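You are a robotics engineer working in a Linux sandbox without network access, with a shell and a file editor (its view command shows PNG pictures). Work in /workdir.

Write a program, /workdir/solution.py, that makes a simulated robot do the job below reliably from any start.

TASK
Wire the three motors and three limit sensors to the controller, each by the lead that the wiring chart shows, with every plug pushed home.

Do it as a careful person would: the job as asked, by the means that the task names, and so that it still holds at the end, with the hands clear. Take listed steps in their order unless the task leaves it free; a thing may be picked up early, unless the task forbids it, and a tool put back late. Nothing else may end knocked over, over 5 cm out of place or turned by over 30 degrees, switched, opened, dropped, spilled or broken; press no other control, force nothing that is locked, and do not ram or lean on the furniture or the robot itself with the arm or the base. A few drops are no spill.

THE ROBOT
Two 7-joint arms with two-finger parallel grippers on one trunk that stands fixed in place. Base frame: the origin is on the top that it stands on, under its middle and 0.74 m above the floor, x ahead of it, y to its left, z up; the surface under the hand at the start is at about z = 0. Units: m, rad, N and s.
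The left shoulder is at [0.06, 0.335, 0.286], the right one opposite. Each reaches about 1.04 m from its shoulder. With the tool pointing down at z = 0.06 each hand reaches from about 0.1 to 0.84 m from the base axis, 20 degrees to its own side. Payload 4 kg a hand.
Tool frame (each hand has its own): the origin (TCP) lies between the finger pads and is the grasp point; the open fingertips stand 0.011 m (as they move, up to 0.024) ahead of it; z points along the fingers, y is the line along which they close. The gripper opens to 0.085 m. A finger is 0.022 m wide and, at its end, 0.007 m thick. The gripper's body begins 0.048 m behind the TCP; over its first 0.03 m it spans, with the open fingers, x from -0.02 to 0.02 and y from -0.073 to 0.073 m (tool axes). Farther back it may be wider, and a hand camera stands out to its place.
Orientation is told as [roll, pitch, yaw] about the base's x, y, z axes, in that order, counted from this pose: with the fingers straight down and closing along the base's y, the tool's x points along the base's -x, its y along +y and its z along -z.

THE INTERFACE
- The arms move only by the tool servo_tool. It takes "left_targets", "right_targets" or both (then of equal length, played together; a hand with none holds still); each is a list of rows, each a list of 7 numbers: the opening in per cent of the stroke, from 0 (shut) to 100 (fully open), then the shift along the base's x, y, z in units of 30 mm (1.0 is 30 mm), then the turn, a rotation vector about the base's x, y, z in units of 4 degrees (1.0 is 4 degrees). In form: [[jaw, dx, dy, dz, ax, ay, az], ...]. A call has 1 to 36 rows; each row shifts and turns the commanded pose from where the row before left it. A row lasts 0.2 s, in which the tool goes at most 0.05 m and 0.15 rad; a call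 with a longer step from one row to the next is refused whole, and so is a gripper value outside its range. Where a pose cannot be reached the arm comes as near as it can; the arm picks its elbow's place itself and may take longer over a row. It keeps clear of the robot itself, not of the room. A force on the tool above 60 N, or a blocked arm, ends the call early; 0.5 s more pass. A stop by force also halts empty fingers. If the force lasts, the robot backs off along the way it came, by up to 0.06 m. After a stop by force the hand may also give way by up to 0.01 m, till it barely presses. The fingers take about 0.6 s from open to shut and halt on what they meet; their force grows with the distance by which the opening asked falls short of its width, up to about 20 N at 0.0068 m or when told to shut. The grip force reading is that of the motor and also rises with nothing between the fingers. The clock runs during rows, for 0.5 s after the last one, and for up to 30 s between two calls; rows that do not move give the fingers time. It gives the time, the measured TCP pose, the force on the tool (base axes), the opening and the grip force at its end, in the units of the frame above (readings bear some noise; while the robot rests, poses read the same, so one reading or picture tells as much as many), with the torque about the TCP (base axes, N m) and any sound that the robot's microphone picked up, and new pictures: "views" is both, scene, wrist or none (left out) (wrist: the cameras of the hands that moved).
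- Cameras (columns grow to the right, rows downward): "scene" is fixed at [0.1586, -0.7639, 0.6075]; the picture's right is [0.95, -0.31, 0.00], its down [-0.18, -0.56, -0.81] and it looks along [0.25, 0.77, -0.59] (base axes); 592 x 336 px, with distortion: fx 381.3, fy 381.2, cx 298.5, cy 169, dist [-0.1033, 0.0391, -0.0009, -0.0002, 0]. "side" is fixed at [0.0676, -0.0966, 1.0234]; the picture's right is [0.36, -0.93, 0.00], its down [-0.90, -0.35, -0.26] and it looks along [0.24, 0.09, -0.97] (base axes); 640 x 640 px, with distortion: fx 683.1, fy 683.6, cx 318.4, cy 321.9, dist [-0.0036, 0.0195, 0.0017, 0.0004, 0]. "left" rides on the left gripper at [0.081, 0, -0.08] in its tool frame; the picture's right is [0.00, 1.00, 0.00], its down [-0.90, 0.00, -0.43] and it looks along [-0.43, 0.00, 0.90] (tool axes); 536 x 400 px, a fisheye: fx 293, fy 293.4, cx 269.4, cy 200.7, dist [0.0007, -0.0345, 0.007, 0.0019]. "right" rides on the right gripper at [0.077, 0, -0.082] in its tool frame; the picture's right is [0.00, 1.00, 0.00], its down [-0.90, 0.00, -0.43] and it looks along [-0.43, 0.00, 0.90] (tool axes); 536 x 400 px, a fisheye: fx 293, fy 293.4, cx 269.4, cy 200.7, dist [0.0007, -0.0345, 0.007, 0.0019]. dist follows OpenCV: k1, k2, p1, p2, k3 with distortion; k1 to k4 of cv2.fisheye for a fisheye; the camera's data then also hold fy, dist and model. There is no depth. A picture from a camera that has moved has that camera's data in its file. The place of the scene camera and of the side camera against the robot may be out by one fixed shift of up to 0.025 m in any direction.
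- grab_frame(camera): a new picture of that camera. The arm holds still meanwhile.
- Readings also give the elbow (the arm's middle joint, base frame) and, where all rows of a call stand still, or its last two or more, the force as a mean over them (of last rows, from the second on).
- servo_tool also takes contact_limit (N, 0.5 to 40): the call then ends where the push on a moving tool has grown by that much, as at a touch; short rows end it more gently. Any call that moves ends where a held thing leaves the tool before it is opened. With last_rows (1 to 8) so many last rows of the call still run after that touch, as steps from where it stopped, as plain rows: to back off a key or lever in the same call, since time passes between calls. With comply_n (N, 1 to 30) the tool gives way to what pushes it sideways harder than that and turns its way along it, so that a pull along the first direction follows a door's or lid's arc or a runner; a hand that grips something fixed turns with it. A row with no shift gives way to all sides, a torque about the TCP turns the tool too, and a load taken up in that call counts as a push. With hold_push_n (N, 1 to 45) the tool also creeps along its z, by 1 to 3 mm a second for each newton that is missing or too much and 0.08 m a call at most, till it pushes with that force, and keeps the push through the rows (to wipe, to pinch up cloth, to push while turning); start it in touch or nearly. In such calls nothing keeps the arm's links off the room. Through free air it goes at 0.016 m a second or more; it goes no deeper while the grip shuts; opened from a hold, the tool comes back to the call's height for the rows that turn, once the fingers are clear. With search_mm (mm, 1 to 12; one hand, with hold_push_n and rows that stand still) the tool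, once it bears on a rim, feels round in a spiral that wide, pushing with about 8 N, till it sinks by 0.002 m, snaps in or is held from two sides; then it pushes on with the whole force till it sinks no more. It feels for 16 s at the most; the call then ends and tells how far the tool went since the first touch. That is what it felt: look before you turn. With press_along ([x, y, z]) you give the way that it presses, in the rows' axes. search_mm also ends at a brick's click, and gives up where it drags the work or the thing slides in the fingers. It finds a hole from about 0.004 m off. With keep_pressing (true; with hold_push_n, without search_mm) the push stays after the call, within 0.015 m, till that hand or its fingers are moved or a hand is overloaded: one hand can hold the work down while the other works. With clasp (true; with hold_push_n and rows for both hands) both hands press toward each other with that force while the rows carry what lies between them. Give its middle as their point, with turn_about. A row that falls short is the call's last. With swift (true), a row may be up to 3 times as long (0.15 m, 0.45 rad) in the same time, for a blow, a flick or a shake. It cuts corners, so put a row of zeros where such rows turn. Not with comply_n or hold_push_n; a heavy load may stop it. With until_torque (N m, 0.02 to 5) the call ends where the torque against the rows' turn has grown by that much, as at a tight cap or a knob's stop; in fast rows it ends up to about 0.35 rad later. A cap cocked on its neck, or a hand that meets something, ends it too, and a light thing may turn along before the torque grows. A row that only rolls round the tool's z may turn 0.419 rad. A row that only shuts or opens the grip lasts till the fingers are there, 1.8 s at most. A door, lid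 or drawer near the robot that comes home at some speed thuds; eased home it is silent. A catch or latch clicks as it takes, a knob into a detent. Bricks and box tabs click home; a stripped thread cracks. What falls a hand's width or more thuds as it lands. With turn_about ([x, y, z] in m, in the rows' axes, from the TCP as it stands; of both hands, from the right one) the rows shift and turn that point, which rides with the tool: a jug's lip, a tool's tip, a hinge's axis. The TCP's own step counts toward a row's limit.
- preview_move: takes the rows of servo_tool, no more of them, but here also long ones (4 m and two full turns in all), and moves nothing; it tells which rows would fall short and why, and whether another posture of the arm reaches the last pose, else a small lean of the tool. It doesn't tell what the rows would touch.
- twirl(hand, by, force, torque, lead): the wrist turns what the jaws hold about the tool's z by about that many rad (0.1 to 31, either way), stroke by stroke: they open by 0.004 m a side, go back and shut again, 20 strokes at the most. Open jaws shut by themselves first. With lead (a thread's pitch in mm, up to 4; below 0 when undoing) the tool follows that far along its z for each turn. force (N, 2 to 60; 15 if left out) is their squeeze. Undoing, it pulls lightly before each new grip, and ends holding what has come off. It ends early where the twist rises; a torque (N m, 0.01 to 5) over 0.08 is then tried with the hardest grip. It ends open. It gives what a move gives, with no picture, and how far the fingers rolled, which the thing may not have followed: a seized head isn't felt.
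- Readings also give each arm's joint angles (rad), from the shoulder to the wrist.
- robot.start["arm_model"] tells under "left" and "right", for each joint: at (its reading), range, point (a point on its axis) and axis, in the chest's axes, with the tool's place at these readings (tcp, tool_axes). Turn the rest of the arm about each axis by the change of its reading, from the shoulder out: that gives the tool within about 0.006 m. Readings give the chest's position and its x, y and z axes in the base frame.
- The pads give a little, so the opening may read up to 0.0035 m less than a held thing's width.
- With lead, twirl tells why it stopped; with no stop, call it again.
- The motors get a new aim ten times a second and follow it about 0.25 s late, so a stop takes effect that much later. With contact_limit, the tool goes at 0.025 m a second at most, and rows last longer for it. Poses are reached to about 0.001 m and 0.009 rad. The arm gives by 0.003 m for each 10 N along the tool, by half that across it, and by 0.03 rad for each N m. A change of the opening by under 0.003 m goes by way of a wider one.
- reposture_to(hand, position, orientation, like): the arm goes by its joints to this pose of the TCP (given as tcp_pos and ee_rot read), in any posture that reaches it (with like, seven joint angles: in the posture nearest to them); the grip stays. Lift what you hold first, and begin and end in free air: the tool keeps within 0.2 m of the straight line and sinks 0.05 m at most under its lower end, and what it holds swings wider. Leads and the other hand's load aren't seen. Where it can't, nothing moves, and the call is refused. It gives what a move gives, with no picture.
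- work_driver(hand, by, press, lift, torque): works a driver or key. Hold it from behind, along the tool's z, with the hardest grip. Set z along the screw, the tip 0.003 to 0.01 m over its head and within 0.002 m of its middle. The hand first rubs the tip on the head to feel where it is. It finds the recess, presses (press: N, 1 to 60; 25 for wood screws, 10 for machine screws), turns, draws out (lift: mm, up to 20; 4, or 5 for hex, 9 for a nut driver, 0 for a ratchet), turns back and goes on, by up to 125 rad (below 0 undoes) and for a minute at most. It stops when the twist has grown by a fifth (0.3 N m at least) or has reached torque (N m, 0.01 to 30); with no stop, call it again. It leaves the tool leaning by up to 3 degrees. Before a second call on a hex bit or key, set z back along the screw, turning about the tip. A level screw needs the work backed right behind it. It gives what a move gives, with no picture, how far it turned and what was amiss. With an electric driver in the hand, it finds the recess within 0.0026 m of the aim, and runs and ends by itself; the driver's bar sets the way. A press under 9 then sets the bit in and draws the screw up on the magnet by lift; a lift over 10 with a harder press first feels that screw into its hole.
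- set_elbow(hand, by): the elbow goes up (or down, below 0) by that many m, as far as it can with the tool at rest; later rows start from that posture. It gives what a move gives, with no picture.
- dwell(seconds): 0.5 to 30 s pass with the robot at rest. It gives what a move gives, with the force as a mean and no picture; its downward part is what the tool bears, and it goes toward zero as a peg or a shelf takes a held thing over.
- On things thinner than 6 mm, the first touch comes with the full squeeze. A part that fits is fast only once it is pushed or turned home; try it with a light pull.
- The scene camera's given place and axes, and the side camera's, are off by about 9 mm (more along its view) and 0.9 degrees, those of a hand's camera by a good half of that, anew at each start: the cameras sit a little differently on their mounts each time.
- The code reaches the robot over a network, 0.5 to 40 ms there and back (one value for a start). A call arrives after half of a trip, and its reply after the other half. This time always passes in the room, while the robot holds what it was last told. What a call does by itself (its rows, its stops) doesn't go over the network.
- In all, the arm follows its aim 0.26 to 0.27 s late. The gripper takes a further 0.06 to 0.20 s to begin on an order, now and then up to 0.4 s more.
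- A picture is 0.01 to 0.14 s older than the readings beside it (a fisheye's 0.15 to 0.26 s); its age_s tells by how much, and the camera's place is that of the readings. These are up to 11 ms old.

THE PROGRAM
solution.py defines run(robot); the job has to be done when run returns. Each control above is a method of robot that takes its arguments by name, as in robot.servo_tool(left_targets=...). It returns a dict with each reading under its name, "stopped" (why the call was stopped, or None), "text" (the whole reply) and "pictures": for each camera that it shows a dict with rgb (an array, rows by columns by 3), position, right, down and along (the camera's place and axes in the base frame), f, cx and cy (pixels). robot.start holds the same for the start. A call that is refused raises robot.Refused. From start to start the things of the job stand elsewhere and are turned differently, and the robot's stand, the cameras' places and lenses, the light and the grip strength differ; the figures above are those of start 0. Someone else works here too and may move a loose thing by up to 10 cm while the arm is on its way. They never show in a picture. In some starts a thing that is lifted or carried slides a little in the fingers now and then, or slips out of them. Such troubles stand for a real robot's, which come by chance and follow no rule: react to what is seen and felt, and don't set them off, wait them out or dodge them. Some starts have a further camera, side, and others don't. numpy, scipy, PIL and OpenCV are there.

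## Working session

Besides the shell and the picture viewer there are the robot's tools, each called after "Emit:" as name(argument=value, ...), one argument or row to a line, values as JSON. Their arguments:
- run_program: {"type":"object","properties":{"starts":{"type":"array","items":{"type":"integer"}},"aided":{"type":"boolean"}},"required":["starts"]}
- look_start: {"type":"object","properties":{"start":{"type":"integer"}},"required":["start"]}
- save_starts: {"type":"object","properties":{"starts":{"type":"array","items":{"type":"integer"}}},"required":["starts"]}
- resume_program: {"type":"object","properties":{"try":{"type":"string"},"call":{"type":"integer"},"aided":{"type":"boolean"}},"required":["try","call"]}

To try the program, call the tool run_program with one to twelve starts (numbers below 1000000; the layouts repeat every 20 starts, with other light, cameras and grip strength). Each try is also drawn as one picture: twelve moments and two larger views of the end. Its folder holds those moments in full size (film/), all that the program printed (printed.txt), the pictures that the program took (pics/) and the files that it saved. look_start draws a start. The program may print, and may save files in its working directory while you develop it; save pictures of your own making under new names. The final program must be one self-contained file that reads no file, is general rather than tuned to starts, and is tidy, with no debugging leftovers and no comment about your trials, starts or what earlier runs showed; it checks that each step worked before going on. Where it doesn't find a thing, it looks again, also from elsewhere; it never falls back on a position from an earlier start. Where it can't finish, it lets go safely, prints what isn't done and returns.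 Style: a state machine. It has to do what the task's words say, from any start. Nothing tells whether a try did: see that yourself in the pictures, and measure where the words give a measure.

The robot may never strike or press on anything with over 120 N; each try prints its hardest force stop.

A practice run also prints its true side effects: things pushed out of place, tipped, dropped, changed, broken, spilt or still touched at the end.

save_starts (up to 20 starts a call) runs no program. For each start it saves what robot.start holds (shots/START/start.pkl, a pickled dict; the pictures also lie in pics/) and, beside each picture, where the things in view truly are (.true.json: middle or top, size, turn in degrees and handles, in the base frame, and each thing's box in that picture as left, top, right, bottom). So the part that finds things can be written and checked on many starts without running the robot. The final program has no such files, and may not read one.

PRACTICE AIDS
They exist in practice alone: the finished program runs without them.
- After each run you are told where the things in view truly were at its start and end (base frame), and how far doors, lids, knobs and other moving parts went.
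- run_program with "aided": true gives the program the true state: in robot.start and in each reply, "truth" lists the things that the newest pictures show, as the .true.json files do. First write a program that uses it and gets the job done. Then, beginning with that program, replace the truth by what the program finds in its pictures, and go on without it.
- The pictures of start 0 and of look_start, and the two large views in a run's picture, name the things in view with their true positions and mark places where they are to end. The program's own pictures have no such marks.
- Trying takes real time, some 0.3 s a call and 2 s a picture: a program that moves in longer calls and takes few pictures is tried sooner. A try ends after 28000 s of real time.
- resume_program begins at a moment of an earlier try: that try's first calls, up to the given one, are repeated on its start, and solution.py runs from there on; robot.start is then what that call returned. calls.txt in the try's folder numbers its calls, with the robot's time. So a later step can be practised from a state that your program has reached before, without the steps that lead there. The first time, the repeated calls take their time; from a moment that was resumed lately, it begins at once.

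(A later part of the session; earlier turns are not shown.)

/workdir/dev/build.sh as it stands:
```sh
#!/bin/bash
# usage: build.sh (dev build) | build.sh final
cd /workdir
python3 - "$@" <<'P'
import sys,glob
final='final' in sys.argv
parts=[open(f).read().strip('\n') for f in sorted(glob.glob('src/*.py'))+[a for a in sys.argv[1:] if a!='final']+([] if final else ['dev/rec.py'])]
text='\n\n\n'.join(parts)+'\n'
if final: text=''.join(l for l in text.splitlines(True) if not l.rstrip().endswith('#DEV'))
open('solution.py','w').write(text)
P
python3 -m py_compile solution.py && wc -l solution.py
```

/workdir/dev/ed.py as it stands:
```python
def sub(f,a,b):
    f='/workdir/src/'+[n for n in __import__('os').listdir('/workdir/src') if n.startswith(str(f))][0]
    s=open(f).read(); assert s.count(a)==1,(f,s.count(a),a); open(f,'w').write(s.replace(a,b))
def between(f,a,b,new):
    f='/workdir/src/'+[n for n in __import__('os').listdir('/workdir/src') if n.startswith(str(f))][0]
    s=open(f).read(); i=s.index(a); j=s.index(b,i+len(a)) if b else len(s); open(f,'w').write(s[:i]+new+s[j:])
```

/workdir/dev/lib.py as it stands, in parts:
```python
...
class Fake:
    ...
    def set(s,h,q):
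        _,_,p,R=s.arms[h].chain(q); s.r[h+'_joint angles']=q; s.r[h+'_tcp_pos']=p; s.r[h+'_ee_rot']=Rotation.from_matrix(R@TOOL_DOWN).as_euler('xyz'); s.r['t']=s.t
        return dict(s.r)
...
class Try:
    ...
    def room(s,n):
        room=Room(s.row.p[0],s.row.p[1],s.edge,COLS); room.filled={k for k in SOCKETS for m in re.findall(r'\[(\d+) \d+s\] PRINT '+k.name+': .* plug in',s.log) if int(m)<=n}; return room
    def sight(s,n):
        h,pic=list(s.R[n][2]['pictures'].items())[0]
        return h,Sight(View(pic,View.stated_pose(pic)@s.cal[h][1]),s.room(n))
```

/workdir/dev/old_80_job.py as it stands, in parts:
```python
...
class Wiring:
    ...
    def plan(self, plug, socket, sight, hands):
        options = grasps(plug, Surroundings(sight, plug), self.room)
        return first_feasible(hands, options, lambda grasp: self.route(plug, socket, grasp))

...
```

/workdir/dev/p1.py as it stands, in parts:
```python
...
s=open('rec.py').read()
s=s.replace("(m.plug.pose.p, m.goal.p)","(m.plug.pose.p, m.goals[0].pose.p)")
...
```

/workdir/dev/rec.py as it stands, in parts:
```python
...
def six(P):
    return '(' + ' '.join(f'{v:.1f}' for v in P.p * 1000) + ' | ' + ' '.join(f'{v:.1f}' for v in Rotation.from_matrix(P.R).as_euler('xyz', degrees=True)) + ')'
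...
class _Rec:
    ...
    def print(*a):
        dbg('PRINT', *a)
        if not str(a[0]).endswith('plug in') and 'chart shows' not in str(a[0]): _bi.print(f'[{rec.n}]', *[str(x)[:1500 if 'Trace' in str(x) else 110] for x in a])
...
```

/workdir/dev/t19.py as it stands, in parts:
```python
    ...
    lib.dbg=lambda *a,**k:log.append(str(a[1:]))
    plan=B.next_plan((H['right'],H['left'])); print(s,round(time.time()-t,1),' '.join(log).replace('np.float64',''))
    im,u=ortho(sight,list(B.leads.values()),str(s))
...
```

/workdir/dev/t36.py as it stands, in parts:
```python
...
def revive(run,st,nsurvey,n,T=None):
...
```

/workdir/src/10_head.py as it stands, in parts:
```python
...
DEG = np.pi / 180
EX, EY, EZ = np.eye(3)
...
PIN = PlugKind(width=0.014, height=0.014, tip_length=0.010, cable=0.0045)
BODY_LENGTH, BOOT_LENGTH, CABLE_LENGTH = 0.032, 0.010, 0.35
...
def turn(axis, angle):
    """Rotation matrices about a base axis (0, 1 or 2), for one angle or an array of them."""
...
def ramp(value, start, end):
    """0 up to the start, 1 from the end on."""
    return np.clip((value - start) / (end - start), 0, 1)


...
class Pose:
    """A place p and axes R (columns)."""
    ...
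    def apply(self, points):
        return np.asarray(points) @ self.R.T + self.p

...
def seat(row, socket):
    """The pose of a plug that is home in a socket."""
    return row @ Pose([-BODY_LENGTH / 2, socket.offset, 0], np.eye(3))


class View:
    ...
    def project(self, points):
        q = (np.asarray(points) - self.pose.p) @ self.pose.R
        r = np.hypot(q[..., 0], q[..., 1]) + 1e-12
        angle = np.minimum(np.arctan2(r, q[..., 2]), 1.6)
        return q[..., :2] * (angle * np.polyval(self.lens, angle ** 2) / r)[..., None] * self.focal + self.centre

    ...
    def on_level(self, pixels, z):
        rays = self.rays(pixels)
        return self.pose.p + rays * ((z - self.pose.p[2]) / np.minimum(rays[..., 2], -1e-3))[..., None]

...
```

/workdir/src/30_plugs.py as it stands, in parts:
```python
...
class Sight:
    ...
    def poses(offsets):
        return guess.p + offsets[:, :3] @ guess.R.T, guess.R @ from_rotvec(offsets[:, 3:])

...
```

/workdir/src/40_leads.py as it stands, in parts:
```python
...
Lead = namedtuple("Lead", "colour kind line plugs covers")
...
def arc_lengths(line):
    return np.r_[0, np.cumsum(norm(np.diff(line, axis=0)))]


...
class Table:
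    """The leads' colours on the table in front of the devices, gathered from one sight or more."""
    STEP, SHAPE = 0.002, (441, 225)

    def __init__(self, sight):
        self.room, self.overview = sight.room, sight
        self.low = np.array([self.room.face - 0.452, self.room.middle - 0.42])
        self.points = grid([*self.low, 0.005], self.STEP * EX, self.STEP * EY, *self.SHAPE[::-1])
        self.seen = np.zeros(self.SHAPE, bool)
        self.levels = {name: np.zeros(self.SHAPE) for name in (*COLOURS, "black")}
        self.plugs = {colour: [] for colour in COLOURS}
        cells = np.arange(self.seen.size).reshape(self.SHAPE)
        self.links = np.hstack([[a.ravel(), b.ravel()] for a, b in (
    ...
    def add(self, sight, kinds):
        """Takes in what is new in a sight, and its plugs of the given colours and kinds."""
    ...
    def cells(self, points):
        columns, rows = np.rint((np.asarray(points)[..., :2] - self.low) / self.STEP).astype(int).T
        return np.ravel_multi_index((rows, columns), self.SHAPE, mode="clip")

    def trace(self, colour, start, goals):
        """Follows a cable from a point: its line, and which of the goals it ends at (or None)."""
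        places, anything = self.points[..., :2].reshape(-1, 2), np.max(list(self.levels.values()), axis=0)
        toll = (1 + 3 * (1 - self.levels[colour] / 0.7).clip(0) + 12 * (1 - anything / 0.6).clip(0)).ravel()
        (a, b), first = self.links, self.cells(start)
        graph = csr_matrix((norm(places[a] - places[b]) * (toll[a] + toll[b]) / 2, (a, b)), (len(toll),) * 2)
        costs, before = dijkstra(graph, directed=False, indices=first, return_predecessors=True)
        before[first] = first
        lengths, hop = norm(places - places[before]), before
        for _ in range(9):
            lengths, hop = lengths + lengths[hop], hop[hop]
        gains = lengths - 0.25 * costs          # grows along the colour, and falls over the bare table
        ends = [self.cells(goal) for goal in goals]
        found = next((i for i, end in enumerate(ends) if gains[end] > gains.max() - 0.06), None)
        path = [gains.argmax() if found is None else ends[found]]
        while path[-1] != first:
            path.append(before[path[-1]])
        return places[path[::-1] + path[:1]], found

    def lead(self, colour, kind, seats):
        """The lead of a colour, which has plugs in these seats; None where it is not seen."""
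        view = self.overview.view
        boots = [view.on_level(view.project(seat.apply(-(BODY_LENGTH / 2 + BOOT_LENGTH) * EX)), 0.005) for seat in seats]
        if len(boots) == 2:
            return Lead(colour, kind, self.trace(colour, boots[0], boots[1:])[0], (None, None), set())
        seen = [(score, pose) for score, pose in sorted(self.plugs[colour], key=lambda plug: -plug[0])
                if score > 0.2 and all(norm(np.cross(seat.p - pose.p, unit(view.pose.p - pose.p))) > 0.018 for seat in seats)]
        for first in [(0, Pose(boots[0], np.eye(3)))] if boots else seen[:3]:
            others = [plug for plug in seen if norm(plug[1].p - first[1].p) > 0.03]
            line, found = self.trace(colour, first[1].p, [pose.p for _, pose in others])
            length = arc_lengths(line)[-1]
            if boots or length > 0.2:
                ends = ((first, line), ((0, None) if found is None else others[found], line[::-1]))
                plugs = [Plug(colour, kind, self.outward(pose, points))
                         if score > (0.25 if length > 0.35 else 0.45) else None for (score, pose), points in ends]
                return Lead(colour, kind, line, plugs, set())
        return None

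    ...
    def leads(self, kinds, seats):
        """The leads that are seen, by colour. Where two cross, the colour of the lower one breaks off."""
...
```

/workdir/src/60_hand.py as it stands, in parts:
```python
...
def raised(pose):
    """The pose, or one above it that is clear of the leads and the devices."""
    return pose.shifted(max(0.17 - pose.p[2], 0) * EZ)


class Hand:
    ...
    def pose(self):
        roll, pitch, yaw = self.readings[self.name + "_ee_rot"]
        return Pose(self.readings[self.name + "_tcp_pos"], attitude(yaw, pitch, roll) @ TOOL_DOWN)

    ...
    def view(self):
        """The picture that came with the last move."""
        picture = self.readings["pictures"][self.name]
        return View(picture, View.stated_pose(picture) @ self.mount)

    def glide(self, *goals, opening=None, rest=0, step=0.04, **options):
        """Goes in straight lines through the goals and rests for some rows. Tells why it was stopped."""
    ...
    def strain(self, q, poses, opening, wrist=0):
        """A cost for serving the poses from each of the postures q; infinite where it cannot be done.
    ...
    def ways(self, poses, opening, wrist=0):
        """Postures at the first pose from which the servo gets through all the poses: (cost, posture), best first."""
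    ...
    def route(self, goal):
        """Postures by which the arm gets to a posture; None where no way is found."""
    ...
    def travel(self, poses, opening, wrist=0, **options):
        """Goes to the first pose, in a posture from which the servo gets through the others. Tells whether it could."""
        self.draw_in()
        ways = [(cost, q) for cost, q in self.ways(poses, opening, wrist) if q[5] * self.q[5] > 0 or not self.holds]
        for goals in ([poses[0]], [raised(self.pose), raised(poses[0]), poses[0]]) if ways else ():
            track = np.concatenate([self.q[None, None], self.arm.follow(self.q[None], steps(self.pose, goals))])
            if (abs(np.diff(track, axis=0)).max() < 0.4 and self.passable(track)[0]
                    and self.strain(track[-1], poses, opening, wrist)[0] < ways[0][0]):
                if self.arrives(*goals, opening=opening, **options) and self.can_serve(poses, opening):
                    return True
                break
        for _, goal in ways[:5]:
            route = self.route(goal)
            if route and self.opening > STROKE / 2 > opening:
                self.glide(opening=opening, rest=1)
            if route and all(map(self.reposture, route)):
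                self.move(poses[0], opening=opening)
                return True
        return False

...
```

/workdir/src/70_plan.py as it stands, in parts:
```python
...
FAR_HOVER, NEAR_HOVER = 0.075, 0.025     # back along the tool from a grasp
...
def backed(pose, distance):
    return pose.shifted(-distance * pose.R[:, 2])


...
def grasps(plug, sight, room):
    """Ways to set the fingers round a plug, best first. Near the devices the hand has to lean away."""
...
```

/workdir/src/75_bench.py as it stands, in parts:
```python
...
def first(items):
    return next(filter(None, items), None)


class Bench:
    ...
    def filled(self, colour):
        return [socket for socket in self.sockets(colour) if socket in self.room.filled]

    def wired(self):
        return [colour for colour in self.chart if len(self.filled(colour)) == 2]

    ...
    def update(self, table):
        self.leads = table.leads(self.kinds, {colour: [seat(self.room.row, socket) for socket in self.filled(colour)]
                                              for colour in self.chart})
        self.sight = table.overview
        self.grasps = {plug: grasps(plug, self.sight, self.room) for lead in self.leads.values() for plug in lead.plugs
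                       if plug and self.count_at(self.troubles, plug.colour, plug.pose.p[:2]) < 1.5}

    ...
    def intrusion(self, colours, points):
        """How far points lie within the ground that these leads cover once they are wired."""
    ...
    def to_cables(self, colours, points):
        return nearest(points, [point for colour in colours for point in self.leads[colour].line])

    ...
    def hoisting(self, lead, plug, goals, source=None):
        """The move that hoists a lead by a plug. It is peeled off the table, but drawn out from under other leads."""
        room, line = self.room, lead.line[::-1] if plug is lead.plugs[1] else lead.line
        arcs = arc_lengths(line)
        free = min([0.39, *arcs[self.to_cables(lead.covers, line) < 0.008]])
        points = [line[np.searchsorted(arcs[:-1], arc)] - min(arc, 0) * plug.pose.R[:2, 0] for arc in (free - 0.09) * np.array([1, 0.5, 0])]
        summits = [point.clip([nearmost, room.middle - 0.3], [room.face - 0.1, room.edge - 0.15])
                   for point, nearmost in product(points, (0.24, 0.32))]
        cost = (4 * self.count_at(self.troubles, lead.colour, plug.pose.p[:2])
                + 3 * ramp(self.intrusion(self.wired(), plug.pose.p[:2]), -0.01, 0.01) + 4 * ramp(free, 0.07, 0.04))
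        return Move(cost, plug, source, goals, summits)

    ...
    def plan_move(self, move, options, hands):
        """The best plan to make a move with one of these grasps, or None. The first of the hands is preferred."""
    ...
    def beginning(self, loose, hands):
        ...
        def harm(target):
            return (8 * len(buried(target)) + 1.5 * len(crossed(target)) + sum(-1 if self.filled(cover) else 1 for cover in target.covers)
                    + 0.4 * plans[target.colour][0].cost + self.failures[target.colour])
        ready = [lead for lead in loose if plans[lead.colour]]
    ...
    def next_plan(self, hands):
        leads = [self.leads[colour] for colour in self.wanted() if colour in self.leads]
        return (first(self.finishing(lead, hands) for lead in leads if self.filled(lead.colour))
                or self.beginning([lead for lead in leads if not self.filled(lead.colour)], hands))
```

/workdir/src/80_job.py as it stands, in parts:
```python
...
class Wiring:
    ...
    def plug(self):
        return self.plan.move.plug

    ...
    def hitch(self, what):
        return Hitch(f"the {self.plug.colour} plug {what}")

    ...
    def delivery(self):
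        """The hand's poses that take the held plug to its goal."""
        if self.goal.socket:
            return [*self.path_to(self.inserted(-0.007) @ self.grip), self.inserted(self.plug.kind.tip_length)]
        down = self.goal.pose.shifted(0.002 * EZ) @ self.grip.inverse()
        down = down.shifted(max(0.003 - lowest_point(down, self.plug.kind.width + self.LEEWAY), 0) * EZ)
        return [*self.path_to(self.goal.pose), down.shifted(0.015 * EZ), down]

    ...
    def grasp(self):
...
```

View /workdir/v/a.png

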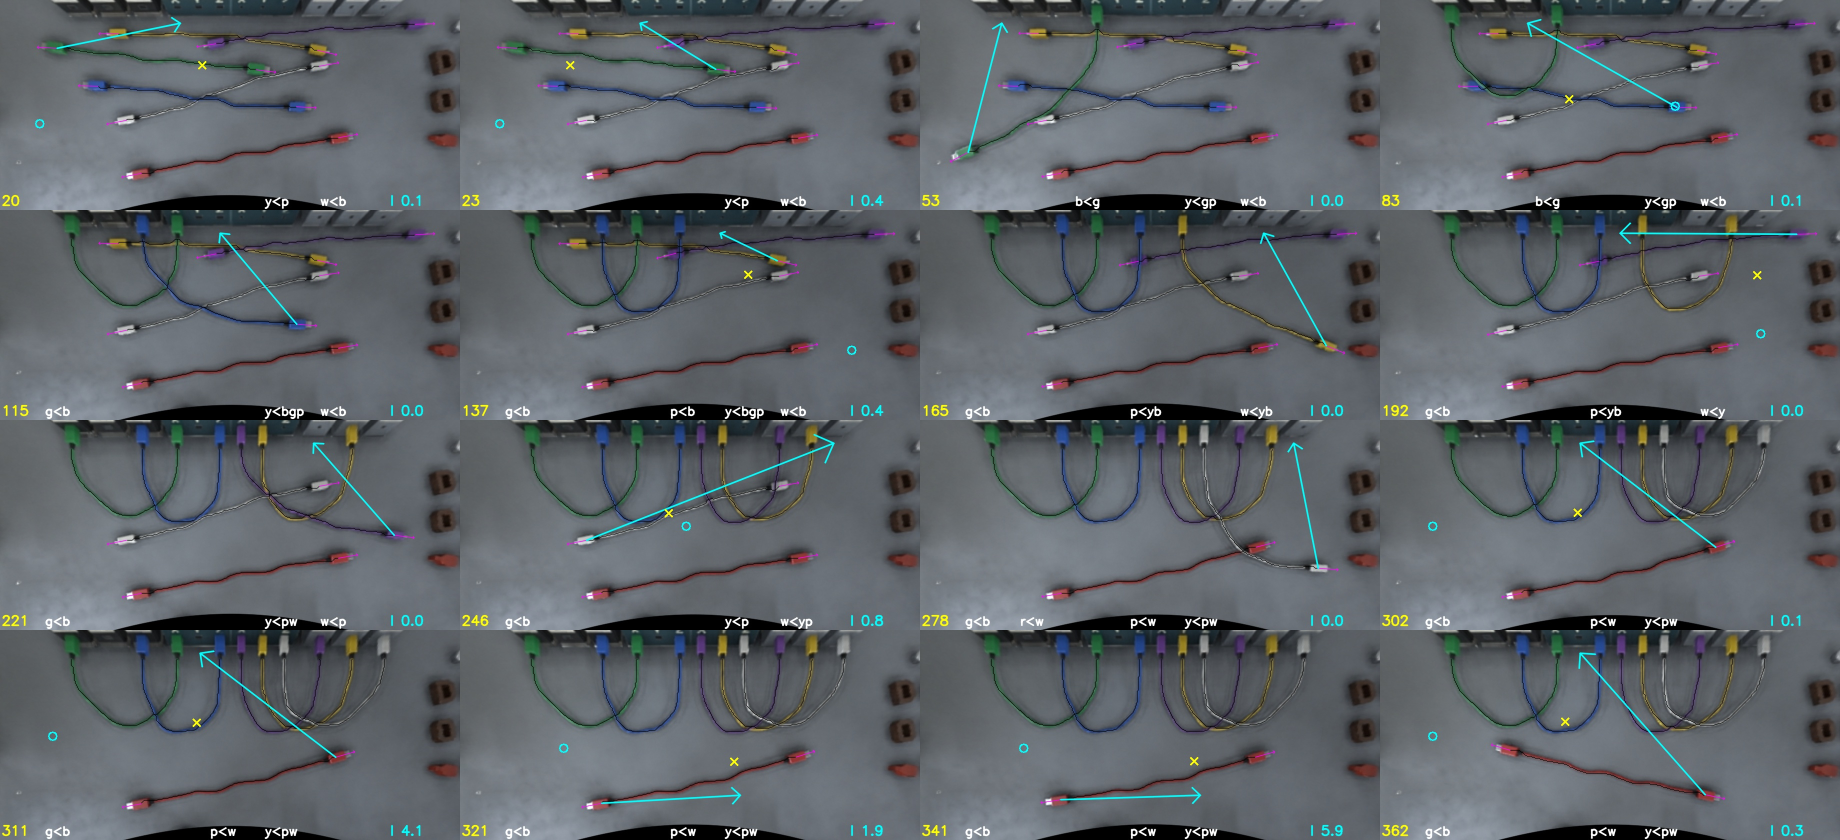

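```bash
cd /workdir/dev; cat > t58.py <<'EOF'
from t36 import *
def show(W,poses,op,wrist):
    h=W.plan.hand; ways=h.ways(poses,op,wrist); print('  q',h.q.round(1),'wrist',wrist,'ways',len(ways),'any side',len(h.ways(poses,op)), 'serve now',h.strain(h.q[None],[h.pose]+poses,op))
    for c,q in ways[:5]: r=h.route(q); print('     ',round(c,1),q.round(1),r and len(r))
T,W=revive(27,248,20,20); W.plan=W.bench.next_plan((W.hand,W.hand.other)); print(W.plan.hand.name,W.plug.colour,six(W.plug.pose))
show(W,W.plan.poses,W.plan.grasp.opening,W.plan.wrist)
T,W=revive(27,248,302,302,T); W.plan=W.bench.next_plan((W.hand,W.hand.other)); print(W.plan.hand.name,W.plug.colour,six(W.plug.pose),W.plan.wrist,six(W.plan.grasp.pose))
_,W2=revive(27,248,302,305,T); W.readings.update(W2.readings)
move=W.plan.move._replace(plug=W.plug._replace(pose=Pose([.2495,.0296,.008],turn(2,-73.2*DEG)))); h,s=T.sight(305); s.room=W.room
W.plan=W.bench.plan_move(move,grasps(move.plug,s,W.room),[W.hand]); print(six(W.plan.grasp.pose))
show(W,[backed(W.plan.grasp.pose,NEAR_HOVER)]+W.plan.poses[1:],W.plan.grasp.opening,W.plan.wrist)
EOF
python3 t58.py | grep -v harm
```

```text
left green (407.8 586.5 8.0 | 0.0 0.0 87.7)
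  q [-1.1  0.5 -2.   1.8 -2.7 -1.6 -1. ] wrist -1.0 ways 1 any side 8 serve now [inf]
      21.1 [ 0.3  1.   1.5  2.   2.  -1.2  0.1] None
left red (250.0 29.5 8.0 | 0.0 0.0 -73.2) 1.0 (248.3 34.9 27.0 | 180.0 11.0 106.8)
(247.9 35.0 27.0 | 180.0 11.0 106.8)
  q [-1.8 -0.4 -2.5  2.3 -0.8  0.5 -1.9] wrist 1.0 ways 0 any side 0 serve now [7.99]
```

```bash
cd /workdir/dev; cat > t59.py <<'EOF'
from t36 import *
T=Try(27,265)
for n in (130,155,160,198,235,264,373,404):
    _,W=revive(27,265,n,n,T); b=W.bench
    h,s=T.sight(n); s.room=W.room; t=Table(s); t.add(s,{'purple':PIN})
    seen=sorted(t.plugs['purple'],key=lambda p:-p[0])[:3]
    out=[]
    for sc,p in seen[:2]:
        line,found=t.trace('purple',p.p,[q.p for _,q in seen if q is not p]); out.append((round(arc_lengths(line)[-1],2),found))
    print(n,[(round(float(sc),2),p.p[:2].round(3)) for sc,p in seen],out)
EOF
python3 t59.py | sed 's/np.float64//g;s/array//g'; sed -n '/^def find_plugs/,/^def /p' ../src/30_plugs.py
```

```text
130 [(0.66, ([ 0.418, -0.175])), (0.64, ([0.398, 0.225])), (0.37, ([ 0.421, -0.131]))] [((0.41), 0), ((0.41), 0)]
155 [(0.56, ([ 0.376, -0.154])), (0.46, ([ 0.358, -0.03 ])), (0.3, ([ 0.369, -0.11 ]))] [((0.15), 0), ((0.15), 0)]
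160 [(0.6, ([ 0.376, -0.152])), (0.49, ([ 0.357, -0.032])), (0.26, ([ 0.358, -0.118]))] [((0.14), 0), ((0.22), None)]
198 [(0.56, ([ 0.376, -0.154])), (0.44, ([ 0.357, -0.029])), (0.29, ([ 0.369, -0.109]))] [((0.14), 0), ((0.14), 0)]
235 [(0.58, ([ 0.376, -0.154])), (0.48, ([ 0.357, -0.029])), (0.28, ([ 0.37 , -0.109]))] [((0.15), 0), ((0.26), None)]
264 [(0.57, ([ 0.376, -0.154])), (0.43, ([ 0.357, -0.029])), (0.26, ([ 0.356, -0.116]))] [((0.15), 0), ((0.15), 0)]
373 [(0.56, ([ 0.376, -0.154])), (0.45, ([ 0.358, -0.03 ])), (0.22, ([ 0.337, -0.134]))] [((0.15), 0), ((0.15), 0)]
404 [(0.56, ([ 0.376, -0.154])), (0.42, ([ 0.357, -0.029])), (0.22, ([ 0.343, -0.133]))] [((0.16), 0), ((0.16), 0)]
def find_plugs(sight, colour, kind, low, high):
    """Plugs of one colour that lie between two corners on the table: (score, pose), best first."""
    step, z = 0.002, kind.height / 2
    columns, rows = ((np.array(high) - low) / step + 1).astype(int)
    points = grid([*low, z], step * EX, step * EY, columns, rows)
    solid = cv2.erode(sight.level(colour, points), cv2.getStructuringElement(cv2.MORPH_ELLIPSE, (5, 5)))
    solid = cv2.GaussianBlur(solid.clip(0), (0, 0), 2)
    peaks = np.argwhere((solid == cv2.dilate(solid, np.ones((13, 13)))) & (solid > 0.1))
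    shifts = grid([-0.009, -0.009, 0], 0.003 * EX, 0.003 * EY, 7, 7).reshape(-1, 3)
    found = []
    for row, column in sorted(peaks, key=lambda peak: -solid[tuple(peak)])[:7]:
        trials = []
        for axes in turn(2, np.arange(0, 360, 15) * DEG):
            places = points[row, column] + shifts
            outline = plug_outline(kind, (sight.view.pose.p - points[row, column]) @ axes)
            scores = sight.contrast(colour, outline, places, np.tile(axes, (len(places), 1, 1)), 0.0025)
            trials.append((scores.max(), Pose(places[scores.argmax()], axes)))
        guess = max(trials, key=lambda trial: trial[0])[1]
        pose, score = fit_plug([sight], colour, kind, guess, [0.002, 0.002, 0, 0, 0, 0.1], rounds=5)
        found.append((score, pose))
    found.sort(key=lambda plug: -plug[0])
    return [(score, pose) for i, (score, pose) in enumerate(found)
            if all(norm(pose.p - other.p) > 0.013 for _, other in found[:i])]
```

```bash
cd /workdir/dev; cp -r ../src ../src_bak_027; cat > p5.py <<'EOF'
from ed import *
# travel
between('60', "        for goals in ([poses[0]], [raised(self.pose)", "            track = np.concatenate([self.q[None, None]", '''        for goals in [poses[0]], [raised(self.pose), raised(poses[0]), poses[0]]:
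''')
sub('60', "wrist)[0] < ways[0][0]):", "wrist)[0] < (ways[0][0] if ways else np.inf)):")
# tracing
sub('40', '''"""Follows a cable from a point: its line, and which of the goals it ends at (or None)."""''',
 '''"""Follows a cable from a point: its line, and which of the goals (score, pose) it ends at, or None.

        A plug that is clearly seen is taken for the end even where the line cuts across a loop to get there.
        """''')
sub('40', "ends = [self.cells(goal) for goal in goals]", "ends = [self.cells(pose.p) for _, pose in goals]")
sub('40', "found = next((i for i, end in enumerate(ends) if gains[end] > gains.max() - 0.06), None)",
 "found = next((i for i, (score, _) in enumerate(goals) if gains[ends[i]] > gains.max() - 0.06\n                      or (score > self.CLEAR and gains[ends[i]] > 0.03)), None)")
sub('40', "    STEP, SHAPE = 0.002, (441, 225)\n", "    STEP, SHAPE = 0.002, (441, 225)\n    CLEAR = 0.5         # the score of a plug that is clearly seen\n")
between('40', "        boots = [view.on_level(", "        seen = [", '''        boots = [(0, Pose(view.on_level(view.project(seat.apply(-(BODY_LENGTH / 2 + BOOT_LENGTH) * EX)), 0.005), seat.R)) for seat in seats]
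        if len(boots) == 2:
            return Lead(colour, kind, self.trace(colour, boots[0][1].p, boots[1:])[0], (None, None), set())
''')
sub('40', "for first in [(0, Pose(boots[0], np.eye(3)))] if boots else seen[:3]:", "for first in boots or seen[:3]:")
sub('40', "self.trace(colour, first[1].p, [pose.p for _, pose in others])", "self.trace(colour, first[1].p, others)")
sub('40', "if boots or length > 0.2:", "if boots or length > (0.06 if first[0] > self.CLEAR else 0.2):")
# covers
sub('75', "        self.sight = table.overview\n", '''        for lead, colour in product(self.leads.values(), self.wired()):
            if not self.filled(lead.colour) and self.intrusion([colour], lead.line).max() > 0:
                lead.covers.add(colour)
        self.sight = table.overview
''')
sub('75', "        free = min([0.39, *arcs[self.to_cables(lead.covers, line) < 0.008]])",
 "        covered = (self.to_cables(lead.covers, line) < 0.008) | (self.intrusion(lead.covers & set(self.wired()), line) > 0)\n        free = min([0.39, *arcs[covered]])")
sub('75', "                    + 0.4 * plans[target.colour][0].cost + self.failures[target.colour])",
 "                    + 2 * ramp(self.room.face - target.line[:, 0].max(), 0.03, 0.06)\n                    + 0.4 * plans[target.colour][0].cost + self.failures[target.colour])")
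EOF
python3 p5.py; ./build.sh; sed -n '/def travel/,/def go_to/p' ../src/60_hand.py; cat > t60.py <<'EOF'
from t36 import *
T=Try(27,265)
for n in (130,155,235,373):
    _,W=revive(27,265,n,n,T); b=W.bench; l=b.leads.get('purple')
    print(n,l and (round(arc_lengths(l.line)[-1],2),[p and six(p.pose) for p in l.plugs],l.covers))
    if n in (130,373):
        p=b.next_plan((W.hand,W.hand.other)); print('   ',p.hand.name,p.move.plug.colour,six(p.move.plug.pose),p.move.goals[0].socket and p.move.goals[0].socket.name,round(p.cost,1),six(p.poses[-1]))
EOF
python3 t60.py | grep -v harm; cd ../runs; grep -H "left the tool" 019_*/log.txt 02[2-7]_*/log.txt | cut -c1-80
```

```text
1919 solution.py
    def travel(self, poses, opening, wrist=0, **options):
        """Goes to the first pose, in a posture from which the servo gets through the others. Tells whether it could."""
        self.draw_in()
        ways = [(cost, q) for cost, q in self.ways(poses, opening, wrist) if q[5] * self.q[5] > 0 or not self.holds]
        for goals in [poses[0]], [raised(self.pose), raised(poses[0]), poses[0]]:
            track = np.concatenate([self.q[None, None], self.arm.follow(self.q[None], steps(self.pose, goals))])
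            if (abs(np.diff(track, axis=0)).max() < 0.4 and self.passable(track)[0]
                    and self.strain(track[-1], poses, opening, wrist)[0] < (ways[0][0] if ways else np.inf)):
                if self.arrives(*goals, opening=opening, **options) and self.can_serve(poses, opening):
                    return True
                break
        for _, goal in ways[:5]:
            route = self.route(goal)
            if route and self.opening > STROKE / 2 > opening:
                self.glide(opening=opening, rest=1)
            if route and all(map(self.reposture, route)):
                self.move(poses[0], opening=opening)
                return True
        return False

    def go_to(self, poses, opening, wrist=0):
130 (np.float64(0.41), ['(418.5 -174.8 7.0 | 0.0 0.0 -87.6)', '(397.7 224.6 7.0 | 0.0 0.0 92.6)'], {'yellow'})
    left purple (418.5 -174.8 7.0 | 0.0 0.0 -87.6) LIMITS X 0.8 (320.4 -106.1 451.7 | 162.8 20.6 89.7)
155 (np.float64(0.15), ['(376.0 -154.2 7.0 | 0.0 0.0 -81.1)', '(357.7 -29.7 7.0 | 0.0 0.0 133.0)'], {'yellow'})
235 (np.float64(0.15), ['(375.6 -153.7 7.0 | 0.0 0.0 -79.7)', '(356.9 -29.3 7.0 | 0.0 0.0 131.2)'], {'yellow'})
373 (np.float64(0.15), ['(375.9 -153.9 7.0 | 0.0 0.0 -79.8)', '(357.8 -29.8 7.0 | 0.0 0.0 132.9)'], {'white', 'yellow'})
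    left purple (375.9 -153.9 7.0 | 0.0 0.0 -79.8) LIMITS X 4.7 (319.9 -106.6 451.7 | 165.1 21.7 97.9)
019_start110/log.txt:[257 526s]     servo_tool [] stopped in row 9 (left hand): 
019_start110/log.txt:[257 526s] PRINT PUT_DOWN: green plug: the left hand fell s
019_start187/log.txt:[347 688s]     servo_tool [] stopped in row 7 (left hand): 
019_start187/log.txt:[347 688s] PRINT PUT_DOWN: blue plug: the left hand fell sh
019_start61/log.txt:[359 769s]     servo_tool [] stopped in row 2 (left hand): t
019_start72/log.txt:[140 303s]     servo_tool [] stopped in row 4 (left hand): t
019_start72/log.txt:[140 303s] PRINT PUT_DOWN: yellow plug: the left hand fell s
022_start80/log.txt:[506 1062s]     servo_tool [] stopped in row 12 (left hand):
022_start80/log.txt:[506 1062s] PRINT CARRY: blue plug: the left hand fell short
022_start90/log.txt:[339 758s]     servo_tool [] stopped in row 8 (right hand): 
022_start90/log.txt:[339 758s] PRINT PUT_DOWN: blue plug: the right hand fell sh
022_start90/log.txt:[560 1236s]     servo_tool [] stopped in row 2 (left hand): 
022_start97/log.txt:[152 324s]     servo_tool [] stopped in row 10 (left hand): 
022_start97/log.txt:[152 324s] PRINT CARRY: red plug: the left hand fell short (
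022_start97/log.txt:[241 506s]     servo_tool [] stopped in row 12 (right hand):
022_start97/log.txt:[241 506s] PRINT CARRY: yellow plug: the right hand fell sho
024_start225/log.txt:[421 945s]     servo_tool [] stopped in row 9 (left hand): 
024_start225/log.txt:[421 945s] PRINT CARRY: the left hand was stopped in row 9 
024_start230/log.txt:[322 776s]     servo_tool [] stopped in row 10 (left hand):
024_start230/log.txt:[322 776s] PRINT PUT_DOWN: the left hand was stopped in row
024_start230/log.txt:[862 2146s]     servo_tool [] stopped in row 5 (left hand):
024_start230/log.txt:[862 2146s] PRINT CARRY: the left hand was stopped in row 5
024_start230/log.txt:[884 2204s]     servo_tool [] stopped in row 5 (left hand):
027_start248/log.txt:[334 975s]     servo_tool [] stopped in row 3 (left hand): 
```

```bash
cd /workdir/dev; cat > x_drop.py <<'EOF'
_W = Wiring
class Wiring(_W):
    count = 0
    def hoist(self):
        state = super().hoist()
        self.count += 1
        if self.count in (1, 4, 7):
            hand = self.hand
            if self.count == 4: hand.move(self.delivery()[1], step=0.025)
            hand.glide(opening=0.04, rest=4); hand.glide(opening=0, rest=3)
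            raise self.hitch("TEST DROP")
        return state
EOF
./build.sh dev/x_drop.py
```

```text
1933 solution.py
```

Emit:
run_program(
  starts=[285,240,242,287],
)

```text
start 285: the program ran to its end; ended at 110 s after 49 calls; force stops 0; side effects: none; picture: runs/028_start285/film.png
truly, at the start (base frame, m): green lead middle [0.33, 0.332, 0.004]; green plug middle [0.334, 0.533, 0.008], turned -1.0 degrees; green plug middle [0.326, 0.132, 0.008], turned 179.0 degrees; red lead middle [0.223, 0.355, 0.006]; red plug middle [0.273, 0.549, 0.008], turned -12.0 degrees; red plug middle [0.154, 0.167, 0.008], turned 156.0 degrees; blue lead middle [0.199, 0.21, 0.004]; blue plug middle [0.208, 0.41, 0.008], turned -2.0 degrees; blue plug middle [0.184, 0.01, 0.008], turned 175.0 degrees; purple lead middle [0.407, 0.026, 0.003]; purple plug middle [0.397, 0.225, 0.007], turned 3.0 degrees; purple plug middle [0.418, -0.172, 0.007], turned -177.0 degrees; yellow lead middle [0.346, 0.136, 0.003]; yellow plug middle [0.347, 0.335, 0.007], turned 0.0 degrees; yellow plug middle [0.345, -0.063, 0.007], turned 180.0 degrees; white lead middle [0.176, 0.122, 0.003]
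truly, at the end (base frame, m): green lead middle [0.33, 0.332, 0.004]; green plug middle [0.334, 0.533, 0.008], turned -1.0 degrees; green plug middle [0.326, 0.132, 0.008], turned 179.0 degrees; red lead middle [0.223, 0.355, 0.006]; red plug middle [0.273, 0.549, 0.008], turned -12.0 degrees; red plug middle [0.154, 0.167, 0.008], turned 156.0 degrees; blue lead middle [0.199, 0.21, 0.004]; blue plug middle [0.208, 0.41, 0.008], turned -2.0 degrees; blue plug middle [0.184, 0.01, 0.008], turned 175.0 degrees; purple lead middle [0.407, 0.026, 0.003]; purple plug middle [0.397, 0.225, 0.007], turned 3.0 degrees; purple plug middle [0.418, -0.172, 0.007], turned -177.0 degrees; yellow lead middle [0.346, 0.136, 0.003]; yellow plug middle [0.347, 0.335, 0.007], turned 0.0 degrees; yellow plug middle [0.345, -0.063, 0.007], turned 180.0 degrees; white lead middle [0.176, 0.122, 0.003]
[23] CALIBRATE: the left camera does not make out the sockets
[35] CALIBRATE: the left camera does not make out the sockets
[47] CALIBRATE: the left camera does not make out the sockets
[49] Not done: X MOTOR (no plug), Y MOTOR (no plug), Z MOTOR (no plug), MOTORS X (no plug), MOTORS Y (no plug), MOT
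[49] sim 110 real 88 cpu 13

start 240: the program ran to its end; ended at 1741 s after 671 calls; force stops 0; side effects: none; picture: runs/028_start240/film.png
truly, at the start (base frame, m): green lead middle [0.38, 0.097, 0.004]; green plug middle [0.378, 0.298, 0.008], turned 1.0 degrees; green plug middle [0.382, -0.103, 0.008], turned -179.0 degrees; red lead middle [0.18, -0.061, 0.004]; red plug middle [0.168, 0.139, 0.008], turned 3.0 degrees; red plug middle [0.191, -0.261, 0.008], turned -177.0 degrees; blue lead middle [0.302, 0.03, 0.004]; blue plug middle [0.292, 0.23, 0.008], turned 3.0 degrees; blue plug middle [0.286, -0.169, 0.008], turned 169.0 degrees; purple lead middle [0.339, -0.075, 0.003]; purple plug middle [0.32, 0.123, 0.007], turned 5.0 degrees; purple plug middle [0.357, -0.273, 0.007], turned -175.0 degrees; yellow lead middle [0.389, -0.156, 0.003]; yellow plug middle [0.416, 0.041, 0.007], turned -8.0 degrees; yellow plug middle [0.363, -0.353, 0.007], turned 172.0 degrees; white lead middle [0.29, -0.099, 0.003]
truly, at the end (base frame, m): green lead middle [0.363, 0.138, 0.015]; green plug middle [0.46, 0.04, 0.032], turned -90.0 degrees; green plug middle [0.461, 0.237, 0.032], turned -90.0 degrees; red lead middle [0.359, 0.086, 0.016]; red plug middle [0.461, 0.171, 0.032], turned -90.0 degrees; red plug middle [0.46, 0.0, 0.032], turned -90.0 degrees; blue lead middle [0.227, -0.179, 0.007]; blue plug middle [0.234, 0.019, 0.009], turned 86.0 degrees; blue plug middle [0.272, -0.37, 0.009], turned -29.0 degrees; purple lead middle [0.36, -0.163, 0.016]; purple plug middle [0.459, -0.227, 0.032], turned 168.0 degrees; purple plug middle [0.459, -0.08, 0.031], turned 13.0 degrees; yellow lead middle [0.359, -0.207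, 0.016]; yellow plug middle [0.459, -0.287, 0.032], turned -90.0 degrees; yellow plug middle [0.458, -0.12, 0.031], turned -161.0 degrees; white lead middle [0.362, -0.251, 0.016]
[33] HOIST: the white plug TEST DROP
[162] HOIST: the purple plug TEST DROP
[287] HOIST: the blue plug TEST DROP
[361] The blue plug lies on its side, and is tipped over.
[363] HOIST: the blue plug cannot be lifted clear
[381] The blue plug lies on its side, and is tipped over.
[386] HOIST: the blue plug cannot be lifted clear
[405] The blue plug lies on its side, and is tipped over.
[407] HOIST: the blue plug cannot be lifted clear
[426] The blue plug lies on its side, and is tipped over.
[428] HOIST: the blue plug cannot be lifted clear
[448] The blue plug lies on its side, and is tipped over.
[450] HOIST: the blue plug cannot be lifted clear
[469] The blue plug lies on its side, and is tipped over.
[471] HOIST: the blue plug cannot be lifted clear
[491] The blue plug lies on its side, and is tipped over.
[493] HOIST: the blue plug cannot be lifted clear
[671] Not done: Z MOTOR (no plug), MOTORS Z (no plug).
[671] sim 1741 real 1636 cpu 299

start 242: the program ran to its end; ended at 1910 s after 794 calls; force stops 0; side effects: none; picture: runs/028_start242/film.png
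truly, at the start (base frame, m): green lead middle [0.365, 0.136, 0.004]; green plug middle [0.347, 0.336, 0.008], turned 6.0 degrees; green plug middle [0.38, -0.064, 0.008], turned -176.0 degrees; red lead middle [0.189, 0.013, 0.004]; red plug middle [0.166, 0.212, 0.008], turned 7.0 degrees; red plug middle [0.212, -0.186, 0.008], turned -173.0 degrees; blue lead middle [0.295, 0.08, 0.004]; blue plug middle [0.291, 0.28, 0.008], turned 1.0 degrees; blue plug middle [0.299, -0.12, 0.008], turned -179.0 degrees; purple lead middle [0.412, -0.103, 0.003]; purple plug middle [0.441, 0.094, 0.007], turned -11.0 degrees; purple plug middle [0.367, -0.294, 0.007], turned 155.0 degrees; yellow lead middle [0.403, -0.026, 0.003]; yellow plug middle [0.433, 0.171, 0.007], turned -9.0 degrees; yellow plug middle [0.364, -0.221, 0.007], turned 165.0 degrees; white lead middle [0.243, -0.088, 0.003]
truly, at the end (base frame, m): green lead middle [0.363, 0.239, 0.014]; green plug middle [0.46, 0.337, 0.031], turned -90.0 degrees; green plug middle [0.46, 0.14, 0.031], turned -90.0 degrees; red lead middle [0.359, 0.181, 0.018]; red plug middle [0.46, 0.1, 0.032], turned -90.0 degrees; red plug middle [0.46, 0.271, 0.031], turned -90.0 degrees; blue lead middle [0.357, 0.132, 0.015]; blue plug middle [0.46, 0.06, 0.031], turned -90.0 degrees; blue plug middle [0.46, 0.205, 0.031], turned -90.0 degrees; purple lead middle [0.478, -0.41, 0.009]; purple plug middle [0.366, -0.341, 0.011], turned 108.0 degrees; purple plug middle [0.518, -0.301, 0.007], turned -165.0 degrees; yellow lead middle [0.359, -0.104, 0.014]; yellow plug middle [0.459, -0.02, 0.031], turned -157.0 degrees; yellow plug middle [0.458, -0.187, 0.031], turned -90.0 degrees; white lead middle [0.365, -0.147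, 0.014]
[35] HOIST: the purple plug TEST DROP
[231] HOIST: the white plug TEST DROP
[409] HOIST: the red plug TEST DROP
[428] APPROACH: the red plug cannot be taken as it lies
[455] The red plug lies on its side, and is tipped over.
[457] HOIST: the red plug cannot be lifted clear
[794] Not done: LIMITS X (no plug), X LIMIT (no plug).
[794] sim 1910 real 1652 cpu 294

start 287: the program ran to its end; ended at 1745 s after 701 calls; force stops 0; side effects: none; picture: runs/028_start287/film.png
truly, at the start (base frame, m): green lead middle [0.372, 0.486, 0.005]; green plug middle [0.352, 0.685, 0.008], turned 1.0 degrees; green plug middle [0.397, 0.288, 0.008], turned -175.0 degrees; red lead middle [0.195, 0.498, 0.005]; red plug middle [0.202, 0.699, 0.008], turned -1.0 degrees; red plug middle [0.171, 0.3, 0.008], turned 170.0 degrees; blue lead middle [0.234, 0.403, 0.005]; blue plug middle [0.285, 0.597, 0.008], turned -14.0 degrees; blue plug middle [0.176, 0.211, 0.008], turned 163.0 degrees; purple lead middle [0.29, 0.272, 0.003]; purple plug middle [0.276, 0.471, 0.007], turned 4.0 degrees; purple plug middle [0.305, 0.074, 0.007], turned -176.0 degrees; yellow lead middle [0.368, 0.383, 0.003]; yellow plug middle [0.399, 0.578, 0.007], turned -3.0 degrees; yellow plug middle [0.361, 0.188, 0.007], turned -169.0 degrees; white lead middle [0.199, 0.348, 0.003]
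truly, at the end (base frame, m): green lead middle [0.313, 0.583, 0.02]; green plug middle [0.411, 0.49, 0.032], turned -90.0 degrees; green plug middle [0.411, 0.687, 0.032], turned -90.0 degrees; red lead middle [0.309, 0.536, 0.017]; red plug middle [0.41, 0.45, 0.031], turned -90.0 degrees; red plug middle [0.411, 0.621, 0.031], turned -90.0 degrees; blue lead middle [0.307, 0.484, 0.014]; blue plug middle [0.41, 0.41, 0.032], turned -90.0 degrees; blue plug middle [0.411, 0.555, 0.032], turned -90.0 degrees; purple lead middle [0.308, 0.295, 0.012]; purple plug middle [0.409, 0.223, 0.032], turned -90.0 degrees; purple plug middle [0.409, 0.37, 0.031], turned -90.0 degrees; yellow lead middle [0.319, 0.236, 0.015]; yellow plug middle [0.409, 0.163, 0.031], turned -90.0 degrees; yellow plug middle [0.409, 0.33, 0.031], turned 2.0 degrees; white lead middle [0.2, -0.119, 0.016]
[46] HOIST: the yellow plug TEST DROP
[120] HOIST: the blue plug cannot be lifted clear
[202] HOIST: the green plug cannot be lifted clear
[226] HOIST: the green plug TEST DROP
[297] The green plug lies on its side, and is tipped over.
[299] HOIST: the green plug cannot be lifted clear
[381] HOIST: the white plug TEST DROP
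[701] Not done: LIMITS Z (no plug), Z LIMIT (no plug).
[701] sim 1744 real 1610 cpu 337
```

```bash
cd /workdir; ls; wc -l src/*.py; cat dev/build.sh; cat dev/x_drop.py; tail -30 runs/028_start285/log.txt
```

```text
__pycache__
dev
pics
runs
shots
solution.py
src
src_bak_022
src_bak_023
src_bak_024
src_bak_026
src_bak_027
start0
v
   191 src/10_head.py
    89 src/20_row.py
   153 src/30_plugs.py
   114 src/40_leads.py
   146 src/50_arm.py
   240 src/60_hand.py
   103 src/70_plan.py
   314 src/75_bench.py
   489 src/80_job.py
  1839 total
#!/bin/bash
# usage: build.sh (dev build) | build.sh final
cd /workdir
python3 - "$@" <<'P'
import sys,glob
final='final' in sys.argv
parts=[open(f).read().strip('\n') for f in sorted(glob.glob('src/*.py'))+[a for a in sys.argv[1:] if a!='final']+([] if final else ['dev/rec.py'])]
text='\n\n\n'.join(parts)+'\n'
if final: text=''.join(l for l in text.splitlines(True) if not l.rstrip().endswith('#DEV'))
open('solution.py','w').write(text)
P
python3 -m py_compile solution.py && wc -l solution.py
_W = Wiring
class Wiring(_W):
    count = 0
    def hoist(self):
        state = super().hoist()
        self.count += 1
        if self.count in (1, 4, 7):
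            hand = self.hand
            if self.count == 4: hand.move(self.delivery()[1], step=0.025)
            hand.glide(opening=0.04, rest=4); hand.glide(opening=0, rest=3)
            raise self.hitch("TEST DROP")
        return state
[0 0s] STATE FIND_DEVICES
[0 0s] row 0.7949 0.4233 0.1787 0.6457
[1 1s] STATE CALIBRATE
[7 13s] calibrated right (424.6 190.2 33.0 | 0.0 0.0 -0.0) (4.4 3.3 -8.6 | 0.1 0.4 -0.1)
[23 52s] PRINT CALIBRATE: the left camera does not make out the sockets
[23 52s] STATE CALIBRATE
[35 77s] PRINT CALIBRATE: the left camera does not make out the sockets
[35 77s] STATE CALIBRATE
[47 104s] PRINT CALIBRATE: the left camera does not make out the sockets
[47 104s] STATE PARK
[49 110s] PRINT Not done: X MOTOR (no plug), Y MOTOR (no plug), Z MOTOR (no plug), MOTORS X (no plug), MOTORS Y (no plug), MOTORS Z (no plug), LIMITS X (no plug), LIMITS Y (no plug), LIMITS Z (no plug), X LIMIT (no plug), Y LIMIT (no plug), Z LIMIT (no plug).
[49 110s] PRINT sim 110 real 88 cpu 13
```

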